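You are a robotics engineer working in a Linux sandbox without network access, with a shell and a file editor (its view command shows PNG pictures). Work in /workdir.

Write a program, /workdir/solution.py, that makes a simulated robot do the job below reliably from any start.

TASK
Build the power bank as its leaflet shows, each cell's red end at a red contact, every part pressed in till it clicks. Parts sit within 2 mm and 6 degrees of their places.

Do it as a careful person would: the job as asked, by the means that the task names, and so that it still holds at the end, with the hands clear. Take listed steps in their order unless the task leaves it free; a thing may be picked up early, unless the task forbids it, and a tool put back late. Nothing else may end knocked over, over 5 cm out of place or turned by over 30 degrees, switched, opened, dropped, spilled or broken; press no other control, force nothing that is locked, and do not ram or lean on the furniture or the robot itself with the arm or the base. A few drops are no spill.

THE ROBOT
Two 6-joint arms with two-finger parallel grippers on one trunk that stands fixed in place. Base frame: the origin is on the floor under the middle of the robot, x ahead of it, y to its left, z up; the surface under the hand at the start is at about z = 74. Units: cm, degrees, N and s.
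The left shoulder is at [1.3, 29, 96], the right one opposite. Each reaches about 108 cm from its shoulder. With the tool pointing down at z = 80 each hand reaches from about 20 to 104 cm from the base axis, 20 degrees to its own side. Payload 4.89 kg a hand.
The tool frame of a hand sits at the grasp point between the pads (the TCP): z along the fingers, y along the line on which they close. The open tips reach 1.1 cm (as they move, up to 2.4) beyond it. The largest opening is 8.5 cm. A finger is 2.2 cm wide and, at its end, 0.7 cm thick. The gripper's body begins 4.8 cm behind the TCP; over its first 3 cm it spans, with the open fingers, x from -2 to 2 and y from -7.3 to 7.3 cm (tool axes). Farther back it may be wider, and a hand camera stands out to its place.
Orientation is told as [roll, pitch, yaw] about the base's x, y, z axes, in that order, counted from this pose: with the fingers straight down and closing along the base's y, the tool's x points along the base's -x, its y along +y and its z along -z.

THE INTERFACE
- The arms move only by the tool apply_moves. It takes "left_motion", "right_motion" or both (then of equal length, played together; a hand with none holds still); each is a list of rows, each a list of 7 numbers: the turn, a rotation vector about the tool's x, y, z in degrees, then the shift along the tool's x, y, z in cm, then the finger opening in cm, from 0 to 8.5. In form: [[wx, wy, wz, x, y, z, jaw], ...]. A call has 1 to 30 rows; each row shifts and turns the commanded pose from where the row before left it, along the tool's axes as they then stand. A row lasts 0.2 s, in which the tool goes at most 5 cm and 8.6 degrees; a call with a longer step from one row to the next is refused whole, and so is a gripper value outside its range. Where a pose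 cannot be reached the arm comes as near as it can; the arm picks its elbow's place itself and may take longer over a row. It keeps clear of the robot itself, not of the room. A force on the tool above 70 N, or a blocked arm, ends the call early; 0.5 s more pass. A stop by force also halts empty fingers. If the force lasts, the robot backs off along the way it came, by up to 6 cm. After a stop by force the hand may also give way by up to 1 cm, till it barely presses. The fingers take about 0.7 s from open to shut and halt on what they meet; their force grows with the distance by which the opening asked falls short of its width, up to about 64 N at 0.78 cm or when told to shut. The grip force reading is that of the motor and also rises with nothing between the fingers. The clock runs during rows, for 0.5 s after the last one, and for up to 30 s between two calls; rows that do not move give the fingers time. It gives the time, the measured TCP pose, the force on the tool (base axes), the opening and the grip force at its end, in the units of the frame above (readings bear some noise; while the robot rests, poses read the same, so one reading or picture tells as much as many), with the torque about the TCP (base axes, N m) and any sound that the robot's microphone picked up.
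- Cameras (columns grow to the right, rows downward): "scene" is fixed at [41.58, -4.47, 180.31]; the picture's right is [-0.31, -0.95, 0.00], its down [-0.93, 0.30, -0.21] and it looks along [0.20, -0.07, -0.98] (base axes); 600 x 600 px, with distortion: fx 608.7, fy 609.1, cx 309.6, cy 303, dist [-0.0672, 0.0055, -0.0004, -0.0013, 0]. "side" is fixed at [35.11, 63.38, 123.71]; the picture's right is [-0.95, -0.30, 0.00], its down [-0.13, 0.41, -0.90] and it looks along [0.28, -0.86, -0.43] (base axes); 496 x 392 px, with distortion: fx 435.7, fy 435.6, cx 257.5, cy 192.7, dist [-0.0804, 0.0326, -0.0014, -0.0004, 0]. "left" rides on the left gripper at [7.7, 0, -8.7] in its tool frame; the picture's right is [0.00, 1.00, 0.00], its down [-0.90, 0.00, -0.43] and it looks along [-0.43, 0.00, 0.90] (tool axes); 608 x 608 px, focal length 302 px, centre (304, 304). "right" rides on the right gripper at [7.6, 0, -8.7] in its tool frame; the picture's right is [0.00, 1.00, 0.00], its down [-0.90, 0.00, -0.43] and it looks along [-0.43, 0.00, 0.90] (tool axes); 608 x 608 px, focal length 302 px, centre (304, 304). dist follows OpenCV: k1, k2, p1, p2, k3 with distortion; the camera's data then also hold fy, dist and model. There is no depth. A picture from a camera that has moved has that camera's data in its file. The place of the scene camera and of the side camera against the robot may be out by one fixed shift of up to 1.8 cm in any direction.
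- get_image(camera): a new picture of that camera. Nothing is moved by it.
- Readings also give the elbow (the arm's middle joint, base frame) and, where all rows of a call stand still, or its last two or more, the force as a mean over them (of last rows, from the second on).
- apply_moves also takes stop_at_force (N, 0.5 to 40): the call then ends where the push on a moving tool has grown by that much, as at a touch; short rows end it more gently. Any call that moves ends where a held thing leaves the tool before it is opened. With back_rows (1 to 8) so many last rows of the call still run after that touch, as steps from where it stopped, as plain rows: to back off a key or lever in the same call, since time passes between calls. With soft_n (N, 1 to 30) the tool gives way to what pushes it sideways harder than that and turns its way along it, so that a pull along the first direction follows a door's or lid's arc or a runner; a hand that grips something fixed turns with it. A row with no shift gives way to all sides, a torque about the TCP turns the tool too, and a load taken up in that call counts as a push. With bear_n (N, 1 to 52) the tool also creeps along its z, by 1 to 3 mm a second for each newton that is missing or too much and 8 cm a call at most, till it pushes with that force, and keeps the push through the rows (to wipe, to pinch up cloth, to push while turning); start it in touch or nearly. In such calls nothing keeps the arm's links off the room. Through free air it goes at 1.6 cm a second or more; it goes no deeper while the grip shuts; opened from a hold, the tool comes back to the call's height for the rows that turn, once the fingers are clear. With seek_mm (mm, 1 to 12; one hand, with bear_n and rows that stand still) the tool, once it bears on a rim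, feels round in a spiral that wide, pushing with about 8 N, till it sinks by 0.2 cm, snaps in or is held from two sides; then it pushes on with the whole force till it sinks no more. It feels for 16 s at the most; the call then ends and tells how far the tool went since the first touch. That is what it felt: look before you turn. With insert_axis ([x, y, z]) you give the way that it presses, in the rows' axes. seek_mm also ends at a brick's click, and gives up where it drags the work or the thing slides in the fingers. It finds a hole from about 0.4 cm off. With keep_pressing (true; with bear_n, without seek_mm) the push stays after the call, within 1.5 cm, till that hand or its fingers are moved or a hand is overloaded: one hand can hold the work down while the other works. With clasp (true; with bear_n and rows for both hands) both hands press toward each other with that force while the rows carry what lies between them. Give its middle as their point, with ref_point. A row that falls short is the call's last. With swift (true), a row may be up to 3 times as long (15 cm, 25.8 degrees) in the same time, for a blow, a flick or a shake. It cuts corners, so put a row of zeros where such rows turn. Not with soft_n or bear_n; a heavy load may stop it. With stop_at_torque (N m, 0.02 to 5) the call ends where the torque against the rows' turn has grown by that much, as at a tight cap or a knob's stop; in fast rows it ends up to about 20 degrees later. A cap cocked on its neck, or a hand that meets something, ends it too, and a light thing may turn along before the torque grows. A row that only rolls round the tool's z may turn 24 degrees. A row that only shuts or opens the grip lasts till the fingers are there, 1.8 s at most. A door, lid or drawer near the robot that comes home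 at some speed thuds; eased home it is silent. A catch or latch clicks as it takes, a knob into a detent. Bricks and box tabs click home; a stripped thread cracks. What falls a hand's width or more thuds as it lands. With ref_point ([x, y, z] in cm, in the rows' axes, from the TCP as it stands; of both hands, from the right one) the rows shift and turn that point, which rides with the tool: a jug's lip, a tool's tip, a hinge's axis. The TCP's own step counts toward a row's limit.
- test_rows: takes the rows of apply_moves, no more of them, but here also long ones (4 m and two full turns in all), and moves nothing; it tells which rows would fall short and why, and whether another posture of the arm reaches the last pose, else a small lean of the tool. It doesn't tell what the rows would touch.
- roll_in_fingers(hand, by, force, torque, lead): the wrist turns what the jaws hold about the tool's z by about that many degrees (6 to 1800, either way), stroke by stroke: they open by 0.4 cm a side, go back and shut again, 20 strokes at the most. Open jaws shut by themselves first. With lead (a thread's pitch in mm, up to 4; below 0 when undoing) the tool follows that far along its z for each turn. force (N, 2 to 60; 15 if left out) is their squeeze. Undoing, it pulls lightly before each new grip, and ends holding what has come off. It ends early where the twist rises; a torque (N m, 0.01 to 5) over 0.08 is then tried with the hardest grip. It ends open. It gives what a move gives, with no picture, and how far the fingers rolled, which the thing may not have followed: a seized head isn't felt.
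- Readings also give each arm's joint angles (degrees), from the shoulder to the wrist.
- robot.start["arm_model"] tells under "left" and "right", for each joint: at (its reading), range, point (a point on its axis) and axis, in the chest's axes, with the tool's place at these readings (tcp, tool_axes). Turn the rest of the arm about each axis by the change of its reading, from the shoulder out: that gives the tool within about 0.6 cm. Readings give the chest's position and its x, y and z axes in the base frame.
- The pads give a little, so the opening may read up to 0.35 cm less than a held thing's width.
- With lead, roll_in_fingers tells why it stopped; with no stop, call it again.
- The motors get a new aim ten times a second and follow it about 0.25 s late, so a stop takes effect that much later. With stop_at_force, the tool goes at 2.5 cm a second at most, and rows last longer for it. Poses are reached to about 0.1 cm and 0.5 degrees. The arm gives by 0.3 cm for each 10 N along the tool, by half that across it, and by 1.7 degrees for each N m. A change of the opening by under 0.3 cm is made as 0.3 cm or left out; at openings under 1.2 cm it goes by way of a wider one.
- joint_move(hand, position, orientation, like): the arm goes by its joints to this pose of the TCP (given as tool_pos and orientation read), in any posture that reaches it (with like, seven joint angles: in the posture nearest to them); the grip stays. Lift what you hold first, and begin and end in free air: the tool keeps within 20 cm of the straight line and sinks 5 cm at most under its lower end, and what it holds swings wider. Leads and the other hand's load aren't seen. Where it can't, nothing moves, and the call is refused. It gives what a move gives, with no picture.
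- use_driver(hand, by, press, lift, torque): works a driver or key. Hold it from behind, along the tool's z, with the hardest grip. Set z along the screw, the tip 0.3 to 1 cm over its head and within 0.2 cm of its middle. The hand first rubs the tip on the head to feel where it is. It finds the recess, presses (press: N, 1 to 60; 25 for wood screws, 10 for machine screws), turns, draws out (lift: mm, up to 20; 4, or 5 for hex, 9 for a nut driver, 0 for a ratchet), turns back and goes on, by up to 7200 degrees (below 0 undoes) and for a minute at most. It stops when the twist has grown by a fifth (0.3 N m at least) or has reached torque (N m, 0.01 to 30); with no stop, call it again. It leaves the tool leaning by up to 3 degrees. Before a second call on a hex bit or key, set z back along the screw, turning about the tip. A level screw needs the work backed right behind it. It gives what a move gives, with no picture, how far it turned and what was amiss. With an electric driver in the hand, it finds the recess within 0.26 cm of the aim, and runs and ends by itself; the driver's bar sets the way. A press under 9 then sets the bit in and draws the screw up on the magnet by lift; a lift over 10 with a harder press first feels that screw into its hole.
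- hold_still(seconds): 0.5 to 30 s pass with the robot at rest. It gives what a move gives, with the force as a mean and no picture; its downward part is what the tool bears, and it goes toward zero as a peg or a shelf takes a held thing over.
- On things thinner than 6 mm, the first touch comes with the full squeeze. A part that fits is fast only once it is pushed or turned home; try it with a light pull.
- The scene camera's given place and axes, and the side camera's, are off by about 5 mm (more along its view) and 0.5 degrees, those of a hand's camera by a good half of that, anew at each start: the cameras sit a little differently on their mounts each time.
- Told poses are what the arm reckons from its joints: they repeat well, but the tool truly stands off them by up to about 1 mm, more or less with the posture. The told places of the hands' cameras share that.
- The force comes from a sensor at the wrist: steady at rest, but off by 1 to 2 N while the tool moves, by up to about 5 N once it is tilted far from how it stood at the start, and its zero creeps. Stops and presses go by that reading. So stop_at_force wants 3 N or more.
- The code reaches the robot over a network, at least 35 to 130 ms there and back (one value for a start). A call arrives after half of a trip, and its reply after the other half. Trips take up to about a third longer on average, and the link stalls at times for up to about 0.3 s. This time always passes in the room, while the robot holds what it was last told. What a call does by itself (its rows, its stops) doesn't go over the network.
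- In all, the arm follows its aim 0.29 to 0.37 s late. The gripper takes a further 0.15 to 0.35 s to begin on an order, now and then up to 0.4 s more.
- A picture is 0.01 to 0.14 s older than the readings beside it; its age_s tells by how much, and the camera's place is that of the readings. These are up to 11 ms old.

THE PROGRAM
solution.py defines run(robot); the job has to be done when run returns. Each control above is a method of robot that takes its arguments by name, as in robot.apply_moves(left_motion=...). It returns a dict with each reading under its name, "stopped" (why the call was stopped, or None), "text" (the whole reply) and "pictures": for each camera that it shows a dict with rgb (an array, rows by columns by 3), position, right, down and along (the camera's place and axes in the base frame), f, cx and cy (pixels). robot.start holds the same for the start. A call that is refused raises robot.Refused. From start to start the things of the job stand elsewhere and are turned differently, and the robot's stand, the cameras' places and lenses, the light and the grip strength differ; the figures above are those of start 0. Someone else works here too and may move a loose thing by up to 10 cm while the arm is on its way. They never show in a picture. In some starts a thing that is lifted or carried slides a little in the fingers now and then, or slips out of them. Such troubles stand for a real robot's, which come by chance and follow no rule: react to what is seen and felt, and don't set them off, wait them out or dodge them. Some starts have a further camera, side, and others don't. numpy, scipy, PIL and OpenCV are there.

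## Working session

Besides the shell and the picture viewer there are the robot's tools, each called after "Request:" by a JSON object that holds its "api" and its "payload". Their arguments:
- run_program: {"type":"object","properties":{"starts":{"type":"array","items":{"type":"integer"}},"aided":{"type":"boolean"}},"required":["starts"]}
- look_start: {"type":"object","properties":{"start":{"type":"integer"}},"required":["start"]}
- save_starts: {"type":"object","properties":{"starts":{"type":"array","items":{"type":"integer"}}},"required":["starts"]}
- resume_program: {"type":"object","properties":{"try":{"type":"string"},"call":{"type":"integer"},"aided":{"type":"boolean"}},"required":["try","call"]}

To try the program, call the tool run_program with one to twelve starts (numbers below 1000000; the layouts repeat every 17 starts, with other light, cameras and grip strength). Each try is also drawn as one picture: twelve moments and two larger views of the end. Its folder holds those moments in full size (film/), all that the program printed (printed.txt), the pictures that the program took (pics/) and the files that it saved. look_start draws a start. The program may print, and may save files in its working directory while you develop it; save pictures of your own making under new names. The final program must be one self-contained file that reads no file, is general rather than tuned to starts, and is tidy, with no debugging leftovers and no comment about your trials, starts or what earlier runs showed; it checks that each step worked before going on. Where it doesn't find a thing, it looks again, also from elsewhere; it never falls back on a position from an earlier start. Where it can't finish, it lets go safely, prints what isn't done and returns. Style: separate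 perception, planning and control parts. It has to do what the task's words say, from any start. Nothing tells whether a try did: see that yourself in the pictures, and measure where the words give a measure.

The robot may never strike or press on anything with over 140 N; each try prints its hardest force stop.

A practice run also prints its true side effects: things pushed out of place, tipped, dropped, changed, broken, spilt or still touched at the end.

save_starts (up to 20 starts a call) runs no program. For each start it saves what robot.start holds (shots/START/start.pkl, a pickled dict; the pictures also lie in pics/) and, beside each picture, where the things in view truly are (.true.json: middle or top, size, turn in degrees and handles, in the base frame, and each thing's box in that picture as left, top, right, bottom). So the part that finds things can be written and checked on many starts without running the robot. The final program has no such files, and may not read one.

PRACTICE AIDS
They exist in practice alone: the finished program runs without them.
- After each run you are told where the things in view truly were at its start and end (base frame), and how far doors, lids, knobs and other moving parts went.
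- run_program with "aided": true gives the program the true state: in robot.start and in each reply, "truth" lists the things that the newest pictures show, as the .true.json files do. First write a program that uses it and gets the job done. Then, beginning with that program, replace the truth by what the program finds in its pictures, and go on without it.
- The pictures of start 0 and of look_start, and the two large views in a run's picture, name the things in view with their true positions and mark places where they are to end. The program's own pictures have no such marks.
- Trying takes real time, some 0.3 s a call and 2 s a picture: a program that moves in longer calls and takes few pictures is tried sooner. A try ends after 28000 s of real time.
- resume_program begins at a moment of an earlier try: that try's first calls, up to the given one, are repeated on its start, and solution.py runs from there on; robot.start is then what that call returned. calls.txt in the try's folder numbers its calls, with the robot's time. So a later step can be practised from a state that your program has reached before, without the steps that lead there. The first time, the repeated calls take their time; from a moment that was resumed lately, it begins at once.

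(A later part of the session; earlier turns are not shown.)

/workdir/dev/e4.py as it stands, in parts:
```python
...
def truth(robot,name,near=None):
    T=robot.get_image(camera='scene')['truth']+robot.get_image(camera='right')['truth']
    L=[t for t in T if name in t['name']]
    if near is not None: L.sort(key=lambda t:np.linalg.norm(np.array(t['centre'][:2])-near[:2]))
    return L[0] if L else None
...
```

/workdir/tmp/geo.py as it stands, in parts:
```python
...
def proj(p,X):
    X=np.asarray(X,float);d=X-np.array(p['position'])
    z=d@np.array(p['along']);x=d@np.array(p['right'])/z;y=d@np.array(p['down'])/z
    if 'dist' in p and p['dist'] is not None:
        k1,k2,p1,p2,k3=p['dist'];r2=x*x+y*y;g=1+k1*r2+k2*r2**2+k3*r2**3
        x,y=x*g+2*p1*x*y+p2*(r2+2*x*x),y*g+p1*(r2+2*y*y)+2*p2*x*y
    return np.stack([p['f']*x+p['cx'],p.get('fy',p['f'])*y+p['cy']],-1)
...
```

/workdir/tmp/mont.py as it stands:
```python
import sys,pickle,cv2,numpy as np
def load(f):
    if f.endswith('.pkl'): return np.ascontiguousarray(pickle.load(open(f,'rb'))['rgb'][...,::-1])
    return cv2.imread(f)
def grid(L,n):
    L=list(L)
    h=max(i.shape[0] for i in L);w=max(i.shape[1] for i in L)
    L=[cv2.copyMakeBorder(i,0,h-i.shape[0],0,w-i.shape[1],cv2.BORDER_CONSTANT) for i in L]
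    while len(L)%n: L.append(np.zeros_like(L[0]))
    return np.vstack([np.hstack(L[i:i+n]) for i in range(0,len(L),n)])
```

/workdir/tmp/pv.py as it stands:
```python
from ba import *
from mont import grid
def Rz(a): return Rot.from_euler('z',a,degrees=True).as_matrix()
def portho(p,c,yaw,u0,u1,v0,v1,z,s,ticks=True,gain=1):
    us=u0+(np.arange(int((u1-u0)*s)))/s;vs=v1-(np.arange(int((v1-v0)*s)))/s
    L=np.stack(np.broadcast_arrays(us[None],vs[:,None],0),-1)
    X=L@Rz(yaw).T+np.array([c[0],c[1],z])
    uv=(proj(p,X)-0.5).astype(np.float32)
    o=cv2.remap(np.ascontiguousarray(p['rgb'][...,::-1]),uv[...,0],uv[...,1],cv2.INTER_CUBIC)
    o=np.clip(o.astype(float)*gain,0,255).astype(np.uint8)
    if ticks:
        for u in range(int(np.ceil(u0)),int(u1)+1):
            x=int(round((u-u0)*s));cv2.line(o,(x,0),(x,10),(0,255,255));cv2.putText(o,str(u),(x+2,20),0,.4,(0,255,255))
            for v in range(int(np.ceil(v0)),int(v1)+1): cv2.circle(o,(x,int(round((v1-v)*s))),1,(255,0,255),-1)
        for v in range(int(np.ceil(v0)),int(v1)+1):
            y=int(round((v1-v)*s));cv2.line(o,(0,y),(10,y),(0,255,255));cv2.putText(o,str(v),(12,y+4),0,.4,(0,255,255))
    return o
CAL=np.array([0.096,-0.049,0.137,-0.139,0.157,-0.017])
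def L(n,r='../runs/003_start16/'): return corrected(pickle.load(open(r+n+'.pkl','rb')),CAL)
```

Request:
{"api": "run_program", "payload": {"starts": [4,9,12,16], "aided": true}}

```text
start 4: the program ran to its end; ended at 41 s after 36 calls; force stops 0; side effects: none; picture: runs/007_start4/film.png
truly, at the start (base frame, cm): white bottom shell middle [58.5, -13.2, 74.7], turned -13.0 degrees; grey middle shell middle [43.0, -18.7, 75.2], turned 100.0 degrees; torch module middle [73.4, -9.4, 75.7], turned -98.0 degrees; green control board middle [76.2, -14.8, 75.8], turned -84.0 degrees; charge display middle [79.0, -9.4, 75.7], turned -80.0 degrees; red blade fuse middle [79.0, -19.8, 75.4], turned -90.0 degrees; red blade fuse middle [73.4, -19.8, 75.4], turned -90.0 degrees; teal top cover middle [69.2, -49.8, 74.6], turned -16.0 degrees; smoked window pane middle [79.0, -26.4, 75.4], turned -97.0 degrees; orange power button middle [66.6, -27.1, 74.6], turned -59.0 degrees; green lithium cell middle [53.6, 11.2, 74.9], turned 96.0 degrees; green lithium cell middle [66.7, 11.7, 75.4], turned 90.0 degrees; green lithium cell middle [63.7, 18.7, 74.9], turned 20.0 degrees; green lithium cell middle [80.0, 11.3, 75.2], turned -164.0 degrees; green lithium cell middle [49.7, -3.0, 74.9], turned 141.0 degrees; green lithium cell middle [66.7, 0.6, 75.4], turned 93.0 degrees
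truly, at the end (base frame, cm): white bottom shell middle [58.5, -13.2, 74.7], turned -13.0 degrees; grey middle shell middle [43.0, -18.7, 75.2], turned 100.0 degrees; torch module middle [73.4, -9.4, 75.7], turned -98.0 degrees; green control board middle [76.2, -14.8, 75.8], turned -84.0 degrees; charge display middle [79.0, -9.4, 75.7], turned -80.0 degrees; red blade fuse middle [79.0, -19.8, 75.4], turned -90.0 degrees; red blade fuse middle [73.4, -19.8, 75.4], turned -90.0 degrees; teal top cover middle [69.2, -49.8, 74.6], turned -16.0 degrees; smoked window pane middle [79.0, -26.4, 75.4], turned -97.0 degrees; orange power button middle [66.6, -27.1, 74.6], turned -59.0 degrees; green lithium cell middle [53.6, 11.2, 74.9], turned 96.0 degrees; green lithium cell middle [66.7, 11.7, 75.4], turned 90.0 degrees; green lithium cell middle [63.7, 18.7, 74.9], turned 20.0 degrees; green lithium cell middle [80.0, 11.3, 75.2], turned -164.0 degrees; green lithium cell middle [49.7, -3.0, 74.9], turned 141.0 degrees; green lithium cell middle [66.7, 0.6, 75.4], turned 93.0 degrees

start 9: the program ran to its end; ended at 37 s after 36 calls; force stops 0; side effects: none; picture: runs/007_start9/film.png
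truly, at the start (base frame, cm): white bottom shell middle [51.2, -12.0, 74.7], turned -82.0 degrees; grey middle shell middle [51.4, -41.8, 75.2], turned -119.0 degrees; torch module middle [71.8, -15.1, 75.7], turned -91.0 degrees; green control board middle [75.2, -20.1, 75.8], turned -77.0 degrees; charge display middle [77.4, -14.4, 75.7], turned -73.0 degrees; red blade fuse middle [78.6, -24.8, 75.4], turned -83.0 degrees; red blade fuse middle [73.0, -25.4, 75.4], turned -83.0 degrees; teal top cover middle [71.0, -49.4, 74.6], turned -174.0 degrees; smoked window pane middle [79.4, -31.3, 75.4], turned -90.0 degrees; orange power button middle [65.9, -6.2, 74.6], turned 176.0 degrees; green lithium cell middle [46.2, 6.9, 74.9], turned 34.0 degrees; green lithium cell middle [66.2, 19.8, 75.1], turned -94.0 degrees; green lithium cell middle [70.9, 11.7, 75.4], turned -90.0 degrees; green lithium cell middle [75.1, 11.7, 75.4], turned -90.0 degrees; green lithium cell middle [54.1, 6.3, 74.9], turned -78.0 degrees; green lithium cell middle [66.7, 2.3, 75.4], turned -90.0 degrees
truly, at the end (base frame, cm): white bottom shell middle [51.2, -12.0, 74.7], turned -82.0 degrees; grey middle shell middle [51.4, -41.8, 75.2], turned -119.0 degrees; torch module middle [71.8, -15.1, 75.7], turned -91.0 degrees; green control board middle [75.2, -20.1, 75.8], turned -77.0 degrees; charge display middle [77.4, -14.4, 75.7], turned -73.0 degrees; red blade fuse middle [78.6, -24.8, 75.4], turned -83.0 degrees; red blade fuse middle [73.0, -25.4, 75.4], turned -83.0 degrees; teal top cover middle [71.0, -49.4, 74.6], turned -174.0 degrees; smoked window pane middle [79.4, -31.3, 75.4], turned -90.0 degrees; orange power button middle [65.9, -6.2, 74.6], turned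 176.0 degrees; green lithium cell middle [46.2, 6.9, 74.9], turned 34.0 degrees; green lithium cell middle [66.2, 19.8, 75.1], turned -94.0 degrees; green lithium cell middle [70.9, 11.7, 75.4], turned -90.0 degrees; green lithium cell middle [75.1, 11.7, 75.4], turned -90.0 degrees; green lithium cell middle [54.1, 6.3, 74.9], turned -78.0 degrees; green lithium cell middle [66.7, 2.3, 75.4], turned -90.0 degrees

start 12: the program ran to its end; ended at 39 s after 36 calls; force stops 0; side effects: none; picture: runs/007_start12/film.png
truly, at the start (base frame, cm): white bottom shell middle [47.1, -24.7, 74.7], turned -180.0 degrees; grey middle shell middle [44.5, -48.3, 75.2], turned 74.0 degrees; torch module middle [69.7, -18.4, 75.7], turned -93.0 degrees; green control board middle [73.0, -23.6, 75.8], turned -79.0 degrees; charge display middle [75.2, -17.9, 75.7], turned -75.0 degrees; red blade fuse middle [76.2, -28.3, 75.4], turned -85.0 degrees; red blade fuse middle [70.6, -28.8, 75.4], turned -85.0 degrees; teal top cover middle [71.8, -54.8, 74.6], turned -87.0 degrees; smoked window pane middle [76.8, -34.9, 75.4], turned -92.0 degrees; orange power button middle [54.2, -13.2, 74.6], turned 3.0 degrees; green lithium cell middle [52.6, 13.2, 74.9], turned 9.0 degrees; green lithium cell middle [62.7, 2.5, 75.4], turned 89.0 degrees; green lithium cell middle [67.0, 6.7, 75.4], turned -92.0 degrees; green lithium cell middle [79.6, 3.7, 74.9], turned 50.0 degrees; green lithium cell middle [58.3, -6.8, 75.4], turned 89.0 degrees; green lithium cell middle [62.5, -6.9, 75.4], turned -91.0 degrees
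truly, at the end (base frame, cm): white bottom shell middle [47.1, -24.7, 74.7], turned -180.0 degrees; grey middle shell middle [44.5, -48.3, 75.2], turned 74.0 degrees; torch module middle [69.7, -18.4, 75.7], turned -93.0 degrees; green control board middle [73.0, -23.6, 75.8], turned -79.0 degrees; charge display middle [75.2, -17.9, 75.7], turned -75.0 degrees; red blade fuse middle [76.2, -28.3, 75.4], turned -85.0 degrees; red blade fuse middle [70.6, -28.8, 75.4], turned -85.0 degrees; teal top cover middle [71.8, -54.8, 74.6], turned -87.0 degrees; smoked window pane middle [76.8, -34.9, 75.4], turned -92.0 degrees; orange power button middle [54.2, -13.2, 74.6], turned 3.0 degrees; green lithium cell middle [52.6, 13.2, 74.9], turned 9.0 degrees; green lithium cell middle [62.7, 2.5, 75.4], turned 89.0 degrees; green lithium cell middle [67.0, 6.7, 75.4], turned -92.0 degrees; green lithium cell middle [79.6, 3.7, 74.9], turned 50.0 degrees; green lithium cell middle [58.3, -6.8, 75.4], turned 89.0 degrees; green lithium cell middle [62.5, -6.9, 75.4], turned -91.0 degrees

start 16: the program ran to its end; ended at 97 s after 96 calls; force stops 0; side effects: none; picture: runs/007_start16/film.png
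truly, at the start (base frame, cm): white bottom shell middle [49.9, -23.0, 74.7], turned 163.0 degrees; grey middle shell middle [55.5, -40.6, 75.2], turned -86.0 degrees; torch module middle [70.0, -17.9, 75.7], turned -104.0 degrees; green control board middle [72.2, -23.6, 75.8], turned -90.0 degrees; charge display middle [75.6, -18.6, 75.7], turned -86.0 degrees; red blade fuse middle [74.4, -28.9, 75.4], turned -96.0 degrees; red blade fuse middle [68.9, -28.3, 75.4], turned -96.0 degrees; teal top cover middle [71.0, -52.1, 74.6], turned -9.0 degrees; smoked window pane middle [73.7, -35.5, 75.4], turned -103.0 degrees; orange power button middle [44.2, -44.8, 74.6], turned -22.0 degrees; green lithium cell middle [48.6, 14.1, 74.9], turned 16.0 degrees; green lithium cell middle [61.7, 6.7, 75.4], turned 90.0 degrees; green lithium cell middle [65.9, 6.7, 75.4], turned -90.0 degrees; green lithium cell middle [79.8, 9.9, 74.9], turned -108.0 degrees; green lithium cell middle [57.5, -2.7, 75.4], turned 90.0 degrees; green lithium cell middle [61.7, -2.7, 75.4], turned -90.0 degrees
truly, at the end (base frame, cm): white bottom shell middle [49.9, -23.0, 74.7], turned 163.0 degrees; grey middle shell middle [55.5, -40.6, 75.2], turned -86.0 degrees; torch module middle [70.0, -17.9, 75.7], turned -104.0 degrees; green control board middle [72.2, -23.6, 75.8], turned -90.0 degrees; charge display middle [75.6, -18.6, 75.7], turned -86.0 degrees; red blade fuse middle [74.4, -28.9, 75.4], turned -96.0 degrees; red blade fuse middle [68.9, -28.3, 75.4], turned -96.0 degrees; teal top cover middle [71.0, -52.1, 74.6], turned -9.0 degrees; smoked window pane middle [73.7, -35.5, 75.4], turned -103.0 degrees; orange power button middle [44.2, -44.8, 74.6], turned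 -22.0 degrees; green lithium cell middle [48.6, 14.1, 74.9], turned 16.0 degrees; green lithium cell middle [61.7, 6.7, 75.4], turned 90.0 degrees; green lithium cell middle [65.9, 6.7, 75.4], turned -90.0 degrees; green lithium cell middle [79.8, 9.9, 74.9], turned -108.0 degrees; green lithium cell middle [57.5, -2.7, 75.4], turned 90.0 degrees; green lithium cell middle [61.7, -2.7, 75.4], turned -90.0 degrees
] [0.2 0.  0.1] [ 29.   22.5 115.7 137.9  90.2 119.1]
(0, -0.02, 0) [-0.02  0.02  0.  ] [0.2 0.  0.1] [ 29.1  22.4 115.8 138.   90.2 119.1]
(0, -0.02, 0) [-0.02  0.04  0.  ] [0.2 0.  0.1] [ 29.1  22.4 115.8 138.   90.2 119.1]
(0, -0.02, 0) [-0.02  0.06  0.  ] [0.2 0.  0.1] [ 29.1  22.4 115.8 138.   90.2 119.1]
(0, -0.02, 0) [-0.02  0.08  0.  ] [0.2 0.  0.1] [ 29.1  22.4 115.8 138.   90.2 119.1]
(0, -0.02, 0) [-0.02  0.1   0.  ] [0.2 0.  0.1] [ 29.1  22.4 115.8 138.   90.2 119.1]
(0, -0.02, 0) [-0.05  0.04 -0.02] [0.2 0.  0.1] [ 29.1  22.3 115.9 138.   90.2 119.2]
(0, -0.02, 0) [-0.06  0.07 -0.01] [0.2 0.  0.1] [ 29.1  22.4 115.9 138.   90.2 119.2]
(0, 0, 0.1) [-0.02  0.06 -0.01] [0.2 0.  0.1] [ 29.1  22.5 115.9 138.2  90.2 119.2]
(0, 0, 0.1) [-0.04  0.06  0.  ] [0.2 0.  0.1] [ 29.1  22.6 116.  138.3  90.2 119.2]
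(0, 0, 0.1) [-0.03  0.05  0.02] [0.2 0.  0.1] [ 29.1  22.7 116.  138.5  90.2 119.2]
(0, 0, 0.1) [-0.05  0.06  0.02] [0.2 0.  0.1] [ 29.1  22.8 116.1 138.6  90.2 119.2]
(0, 0, 0.1) [-0.03  0.05  0.03] [0.2 0.  0.1] [ 29.1  22.9 116.1 138.8  90.2 119.2]
(0, 0, 0.1) [-0.03  0.05  0.01] [0.2 0.  0.1] [ 29.1  23.  116.1 139.   90.2 119.2]
(0, 0, 0.1) [-0.01  0.04 -0.01] [0.2 0.  0.1] [ 29.1  23.2 116.2 139.1  90.2 119.2]
(0, 0, 0.1) [-0.02  0.02  0.05] [0.2 0.  0.1] [ 29.1  23.3 116.2 139.3  90.2 119.2]
(0, 0, -0.8) [-0.04  0.03  0.  ] [0.2 0.  0.1] [ 29.1  22.3 116.  138.1  90.2 119.2]
(0, 0, 0.8) [-0.03  0.04  0.04] [0.2 0.  0.1] [ 29.1  23.3 116.2 139.3  90.2 119.2]
(0, 0, -0.8) [-0.05  0.03  0.02] [0.2 0.  0.1] [ 29.1  22.3 116.  138.1  90.2 119.2]
(0, 0, 0.8) [-0.03  0.03  0.01] [0.2 0.  0.1] [ 29.1  23.3 116.2 139.3  90.2 119.2]
(0, 0, -0.8) [-0.06  0.03  0.01] [0.2 0.  0.1] [ 29.1  22.3 116.  138.1  90.2 119.2]
(0, 0, 0.8) [-0.05  0.03  0.04] [0.2 0.  0.1] [ 29.1  23.3 116.2 139.3  90.2 119.2]
(1, 0, 0) [-0.01 -0.01  0.  ] [ 0.2 -0.1  0.1] [ 30.1  24.  115.1 138.8  90.2 120.2]
(-1, 0, 0) [-0.05  0.02  0.03] [0.2 0.  0.1] [ 29.1  23.3 116.3 139.3  90.2 119.2]
(1, 0, 0) [-0.02  0.03  0.  ] [ 0.2 -0.1  0.1] [ 30.1  23.9 115.  138.7  90.3 120.2]
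(-1, 0, 0) [ 0.   -0.05 -0.  ] [0.2 0.  0.1] [ 29.2  23.2 116.3 139.3  90.2 119.3]
(1, 0, 0) [-0.07  0.04 -0.03] [0.2 0.  0.1] [ 30.   23.9 115.1 138.7  90.2 120.1]
(-1, 0, 0) [-0.04 -0.02  0.02] [0.2 0.  0.1] [ 29.1  23.2 116.3 139.3  90.2 119.2]
(0, 0, 0) [-0.05 -0.01  0.01] [0.2 0.  0.1] [ 29.1  23.2 116.3 139.2  90.2 119.2]
(0, 0, 0) [-0.05 -0.01  0.01] [0.2 0.  0.1] [ 29.1  23.2 116.3 139.2  90.2 119.2]
```

```bash
cd /workdir; ls runs; cat runs/*7_start*/printed.txt runs/*8_start*/printed.txt runs/*9_start*/printed.txt; head -30 runs/010*/printed.txt
```

```text
002_start0
003_start16
004_start16
005_start16
006_start16
007_start12
007_start16
007_start4
007_start9
(0.02, 0, 0) [-0.05  0.01  0.01] [0.2 0.  0.1] [ 29.1  22.3 115.9 138.   90.2 119.2]
(0.02, 0, 0) [-0.07  0.01  0.01] [0.2 0.  0.1] [ 29.1  22.3 115.9 138.   90.2 119.2]
(0.02, 0, 0) [-0.09  0.01  0.01] [0.2 0.  0.1] [ 29.1  22.3 115.9 138.   90.2 119.2]
(0.02, 0, 0) [-0.    0.03 -0.01] [0.2 0.  0.1] [ 29.2  22.4 115.8 138.   90.2 119.3]
(0.02, 0, 0) [-0.02  0.03 -0.  ] [0.2 0.  0.1] [ 29.2  22.4 115.8 138.   90.2 119.3]
(0.02, 0, 0) [-0.04  0.03 -0.01] [0.2 0.  0.1] [ 29.2  22.4 115.8 138.   90.2 119.3]
(0.02, 0, 0) [-0.06  0.03 -0.01] [0.2 0.  0.1] [ 29.2  22.4 115.8 138.   90.2 119.3]
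(0.02, 0, 0) [-0.08  0.03 -0.01] [0.2 0.  0.1] [ 29.2  22.4 115.8 138.   90.2 119.3]
(-0.02, 0, 0) [-0.06  0.03 -0.01] [0.2 0.  0.1] [ 29.2  22.4 115.8 138.   90.2 119.3]
(-0.02, 0, 0) [-0.04  0.03 -0.01] [0.2 0.  0.1] [ 29.2  22.4 115.8 138.   90.2 119.3]
(-0.02, 0, 0) [-0.02  0.03 -0.01] [0.2 0.  0.1] [ 29.2  22.4 115.8 138.   90.2 119.3]
(-0.02, 0, 0) [-0.    0.03 -0.01] [0.2 0.  0.1] [ 29.2  22.4 115.8 138.   90.2 119.3]
(-0.02, 0, 0) [ 0.02  0.03 -0.01] [0.2 0.  0.1] [ 29.2  22.4 115.8 138.   90.2 119.3]
(-0.02, 0, 0) [-0.06  0.03 -0.01] [0.2 0.  0.1] [ 29.1  22.3 115.9 138.   90.2 119.2]
(-0.02, 0, 0) [-0.04  0.03 -0.01] [0.2 0.  0.1] [ 29.1  22.3 115.9 138.   90.2 119.2]
(-0.02, 0, 0) [-0.02  0.03 -0.01] [0.2 0.  0.1] [ 29.1  22.3 115.9 138.   90.2 119.2]
(0, 0.02, 0) [-0.02  0.01 -0.01] [0.2 0.  0.1] [ 29.1  22.3 115.9 138.   90.2 119.2]
(0, 0.02, 0) [-0.02 -0.01 -0.01] [0.2 0.  0.1] [ 29.1  22.3 115.9 138.   90.2 119.2]
(0, 0.02, 0) [-0.02  0.07 -0.01] [0.2 0.  0.1] [ 29.1  22.4 115.8 138.   90.2 119.1]
(0, 0.02, 0) [-0.02  0.04 -0.01] [0.2 0.  0.1] [ 29.1  22.4 115.8 138.   90.2 119.1]
(0, 0.02, 0) [-0.02  0.02 -0.01] [0.2 0.  0.1] [ 29.1  22.4 115.8 138.   90.2 119.1]
(0, 0.02, 0) [-0.02  0.   -0.01] [0.2 0.  0.1] [ 29.1  22.4 115.8 138.   90.2 119.1]
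(0, 0.02, 0) [-0.02 -0.02 -0.01] [0.2 0.  0.1] [ 29.1  22.4 115.8 138.   90.2 119.1]
(0, 0.02, 0) [-0.04  0.07  0.  ] [0.2 0.  0.1] [ 29.   22.5 115.7 137.9  90.2 119.1]
(0, -0.02, 0) [-0.04  0.08  0.  ] [0.2 0.  0.1] [ 29.   22.5 115.7 137.9  90.2 119.1]
(0, -0.02, 0) [-0.02  0.02  0.  ] [0.2 0.  0.1] [ 29.1  22.4 115.8 138.   90.2 119.1]
(0, -0.02, 0) [-0.02  0.04  0.  ] [0.2 0.  0.1] [ 29.1  22.4 115.8 138.   90.2 119.1]
(0, -0.02, 0) [-0.02  0.06  0.  ] [0.2 0.  0.1] [ 29.1  22.4 115.8 138.   90.2 119.1]
(0, -0.02, 0) [-0.02  0.08  0.  ] [0.2 0.  0.1] [ 29.1  22.4 115.8 138.   90.2 119.1]
(0, -0.02, 0) [-0.02  0.1   0.  ] [0.2 0.  0.1] [ 29.1  22.4 115.8 138.   90.2 119.1]
(0, -0.02, 0) [-0.05  0.04 -0.02] [0.2 0.  0.1] [ 29.1  22.3 115.9 138.   90.2 119.2]
(0, -0.02, 0) [-0.06  0.07 -0.01] [0.2 0.  0.1] [ 29.1  22.4 115.9 138.   90.2 119.2]
(0, 0, 0.1) [-0.02  0.06 -0.01] [0.2 0.  0.1] [ 29.1  22.5 115.9 138.2  90.2 119.2]
(0, 0, 0.1) [-0.04  0.06  0.  ] [0.2 0.  0.1] [ 29.1  22.6 116.  138.3  90.2 119.2]
(0, 0, 0.1) [-0.03  0.05  0.02] [0.2 0.  0.1] [ 29.1  22.7 116.  138.5  90.2 119.2]
(0, 0, 0.1) [-0.05  0.06  0.02] [0.2 0.  0.1] [ 29.1  22.8 116.1 138.6  90.2 119.2]
(0, 0, 0.1) [-0.03  0.05  0.03] [0.2 0.  0.1] [ 29.1  22.9 116.1 138.8  90.2 119.2]
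(0, 0, 0.1) [-0.03  0.05  0.01] [0.2 0.  0.1] [ 29.1  23.  116.1 139.   90.2 119.2]
(0, 0, 0.1) [-0.01  0.04 -0.01] [0.2 0.  0.1] [ 29.1  23.2 116.2 139.1  90.2 119.2]
(0, 0, 0.1) [-0.02  0.02  0.05] [0.2 0.  0.1] [ 29.1  23.3 116.2 139.3  90.2 119.2]
(0, 0, -0.8) [-0.04  0.03  0.  ] [0.2 0.  0.1] [ 29.1  22.3 116.  138.1  90.2 119.2]
(0, 0, 0.8) [-0.03  0.04  0.04] [0.2 0.  0.1] [ 29.1  23.3 116.2 139.3  90.2 119.2]
(0, 0, -0.8) [-0.05  0.03  0.02] [0.2 0.  0.1] [ 29.1  22.3 116.  138.1  90.2 119.2]
(0, 0, 0.8) [-0.03  0.03  0.01] [0.2 0.  0.1] [ 29.1  23.3 116.2 139.3  90.2 119.2]
(0, 0, -0.8) [-0.06  0.03  0.01] [0.2 0.  0.1] [ 29.1  22.3 116.  138.1  90.2 119.2]
(0, 0, 0.8) [-0.05  0.03  0.04] [0.2 0.  0.1] [ 29.1  23.3 116.2 139.3  90.2 119.2]
(1, 0, 0) [-0.01 -0.01  0.  ] [ 0.2 -0.1  0.1] [ 30.1  24.  115.1 138.8  90.2 120.2]
(-1, 0, 0) [-0.05  0.02  0.03] [0.2 0.  0.1] [ 29.1  23.3 116.3 139.3  90.2 119.2]
(1, 0, 0) [-0.02  0.03  0.  ] [ 0.2 -0.1  0.1] [ 30.1  23.9 115.  138.7  90.3 120.2]
(-1, 0, 0) [ 0.   -0.05 -0.  ] [0.2 0.  0.1] [ 29.2  23.2 116.3 139.3  90.2 119.3]
(1, 0, 0) [-0.07  0.04 -0.03] [0.2 0.  0.1] [ 30.   23.9 115.1 138.7  90.2 120.1]
(-1, 0, 0) [-0.04 -0.02  0.02] [0.2 0.  0.1] [ 29.1  23.2 116.3 139.3  90.2 119.2]
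(0, 0, 0) [-0.05 -0.01  0.01] [0.2 0.  0.1] [ 29.1  23.2 116.3 139.2  90.2 119.2]
(0, 0, 0) [-0.05 -0.01  0.01] [0.2 0.  0.1] [ 29.1  23.2 116.3 139.2  90.2 119.2]cat: 'runs/*8_start*/printed.txt': No such file or directory
cat: 'runs/*9_start*/printed.txt': No such file or directory
head: cannot open 'runs/010*/printed.txt' for reading: No such file or directory
```

```bash
cd /workdir
cd tmp; python -c "
from mont import *
r='../runs/007_start'
def cr(f,x,y,w,h,s): return cv2.resize(load(f)[y:y+h,x:x+w],None,fx=s,fy=s,interpolation=cv2.INTER_CUBIC)
row1=np.hstack([cv2.resize(load(r+'12/'+k+'.pkl'),(400,400),interpolation=cv2.INTER_AREA) for k in ('sv_r0','sv_r1','sv_l0','sv_l1')])
row2=np.hstack([cr(r+'16/btnside0.pkl',204,100,200,200,2),cr(r+'4/cell0.pkl',154,170,300,300,4/3),cr(r+'12/fuse.pkl',224,240,160,160,2.5),cr(r+'9/pane.pkl',224,240,160,160,2.5)])
cv2.imwrite('a.png',np.vstack([row1,row2]))
"
```

```text
(no output)
```

View /workdir/tmp/a.png

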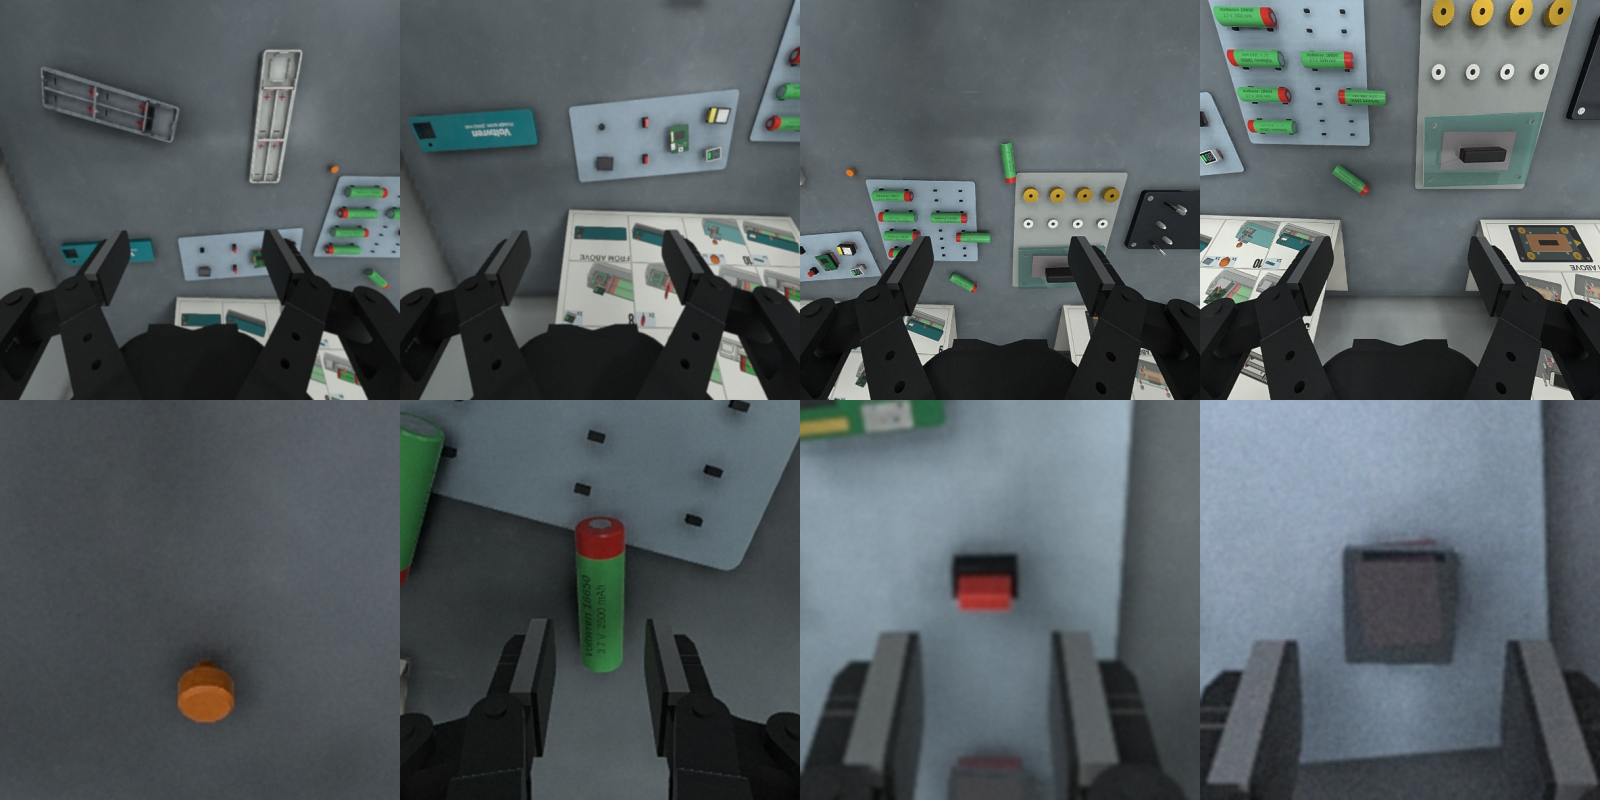

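```bash
cd /workdir/tmp; python -c "
from mont import *
from pv import *
r='../runs/007_start16/'
L_=[]
for k in (0,1):
    p=L(f'btnside{k}',r);u,v=proj(p,[44.2,-44.8,74.6]).astype(int);a=load(r+f'btnside{k}.pkl')[v-25:v+25,u-25:u+25]
    L_.append(cv2.resize((255*(a/255.)**.6).astype(np.uint8),None,fx=8,fy=8,interpolation=cv2.INTER_CUBIC));print(p['position']-[44.2,-44.8,74.6])
cv2.imwrite('a.png',np.hstack(L_))
"
```

```text
[-0.159 10.238  8.865]
[7.077 7.374 8.695]
```

View /workdir/tmp/a.png

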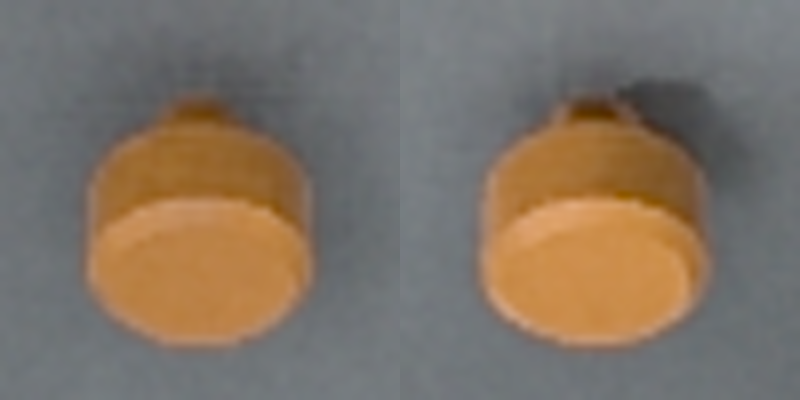

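```bash
cd /workdir
cd tmp; python - <<'E'
from pv import *
import json
S={}
pts=dict(cell=[('green',(-1,0,.85)),('cap',(2.75,0,.85))],cover=[('teal',(4.5,1,.65))],button=[('orange',(0,0,.5))],torch=[('yellow',(1.07,0,.45)),('label',(-.4,0,.45))],board=[('pcb',(-.3,-1.6,.25)),('pad',(0,-.6,.25))],display=[('bar',(.65,0,.45))],fuse=[('fuse',(0,0,.7)),('tray',(2,0,-.9))],pane=[('pane',(0,0,.15))],white=[('wfloor',(7.3,0,-.5)),('wplus',(3.79,1.11,-.5))],grey=[('gfloor',(7.5,0,0)),('gplus',(3.79,1.11,0))])
tabs=[]
for s in range(17):
    d=pickle.load(open(f'../shots/{s}/start.pkl','rb'))
    for c in ('left','right'):
        p=d['pictures'][c];im=p['rgb'].astype(float);tab=np.median(im[:250].reshape(-1,3),0);tabs.append(tab)
        for t in json.load(open(f'../shots/{s}/pics/000_{c}.true.json'))['things']:
            for k,v in pts.items():
                if k in t['name']:
                    for n,o in v:
                        u,w=proj(p,Rz(t['yaw'])@o+t['centre']).astype(int)
                        if 3<u<604 and 3<w<340:
                            blk=(im[w-3:w+4,u-3:u+4].reshape(-1,3)+8)/(tab+8);lr=np.log(blk[:,0]/blk[:,1]);lb=np.log(blk[:,2]/blk[:,1])
                            i=np.argsort(lr**2+lb**2)[-3 if n in('cap','orange','yellow','bar','fuse','wplus','gplus') else 24]
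                            S.setdefault(n,[]).append((lr[i],lb[i],np.log(blk[i].mean())))
tabs=np.array(tabs);print('table',np.percentile(tabs[:,1],[0,50,100]),np.percentile(np.log(tabs[:,0]/tabs[:,1]),[0,50,100]),np.percentile(np.log(tabs[:,2]/tabs[:,1]),[0,50,100]))
np.set_printoptions(precision=2)
for n,v in S.items(): v=np.array(v);print(n,len(v),*[np.percentile(v[:,k],[8,50,92]) for k in range(3)])
E
```

```text
table [ 86.  103.5 127. ] [-0.13  -0.076 -0.019] [0.009 0.036 0.095]
green 104 [-0.61 -0.55 -0.46] [-0.55 -0.5  -0.41] [-0.1   0.09  0.26]
cap 106 [1.09 1.27 1.33] [-0.19 -0.13 -0.08] [-0.29 -0.15  0.02]
gfloor 17 [0.01 0.02 0.03] [0.01 0.02 0.03] [0.01 0.22 0.27]
gplus 17 [0.56 0.86 1.05] [-0.06 -0.02  0.02] [-0.55 -0.38 -0.01]
yellow 12 [0.1  0.15 0.17] [-1.93 -1.04 -0.96] [-0.45  0.44  0.51]
label 12 [0.06 0.07 0.08] [-0.06 -0.05 -0.04] [0.59 0.69 0.75]
pcb 10 [-0.73 -0.64 -0.58] [-0.41 -0.38 -0.36] [-0.67 -0.51 -0.29]
pad 8 [-0.18  0.05  0.06] [-0.2  -0.01  0.01] [-0.96 -0.72 -0.63]
bar 4 [-1.62 -1.01 -0.38] [-0.92 -0.63 -0.33] [-1.38 -0.47  0.  ]
fuse 12 [1.   1.18 1.24] [-0.12 -0.09 -0.04] [-0.64 -0.43  0.01]
tray 17 [-0.04 -0.04 -0.01] [0.03 0.04 0.04] [0.38 0.44 0.52]
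teal 8 [-1.09 -1.04 -1.  ] [0.01 0.03 0.04] [-0.19 -0.13 -0.06]
pane 5 [0.11 0.17 0.2 ] [0.02 0.03 0.05] [-0.54 -0.46 -0.45]
orange 14 [0.54 0.61 0.64] [-1.   -0.91 -0.6 ] [0.12 0.21 0.34]
wplus 24 [0.3  0.51 0.98] [-0.09 -0.06 -0.03] [-0.5  -0.11  0.06]
wfloor 21 [0.05 0.06 0.07] [-0.07 -0.05 -0.05] [0.44 0.55 0.63]
```

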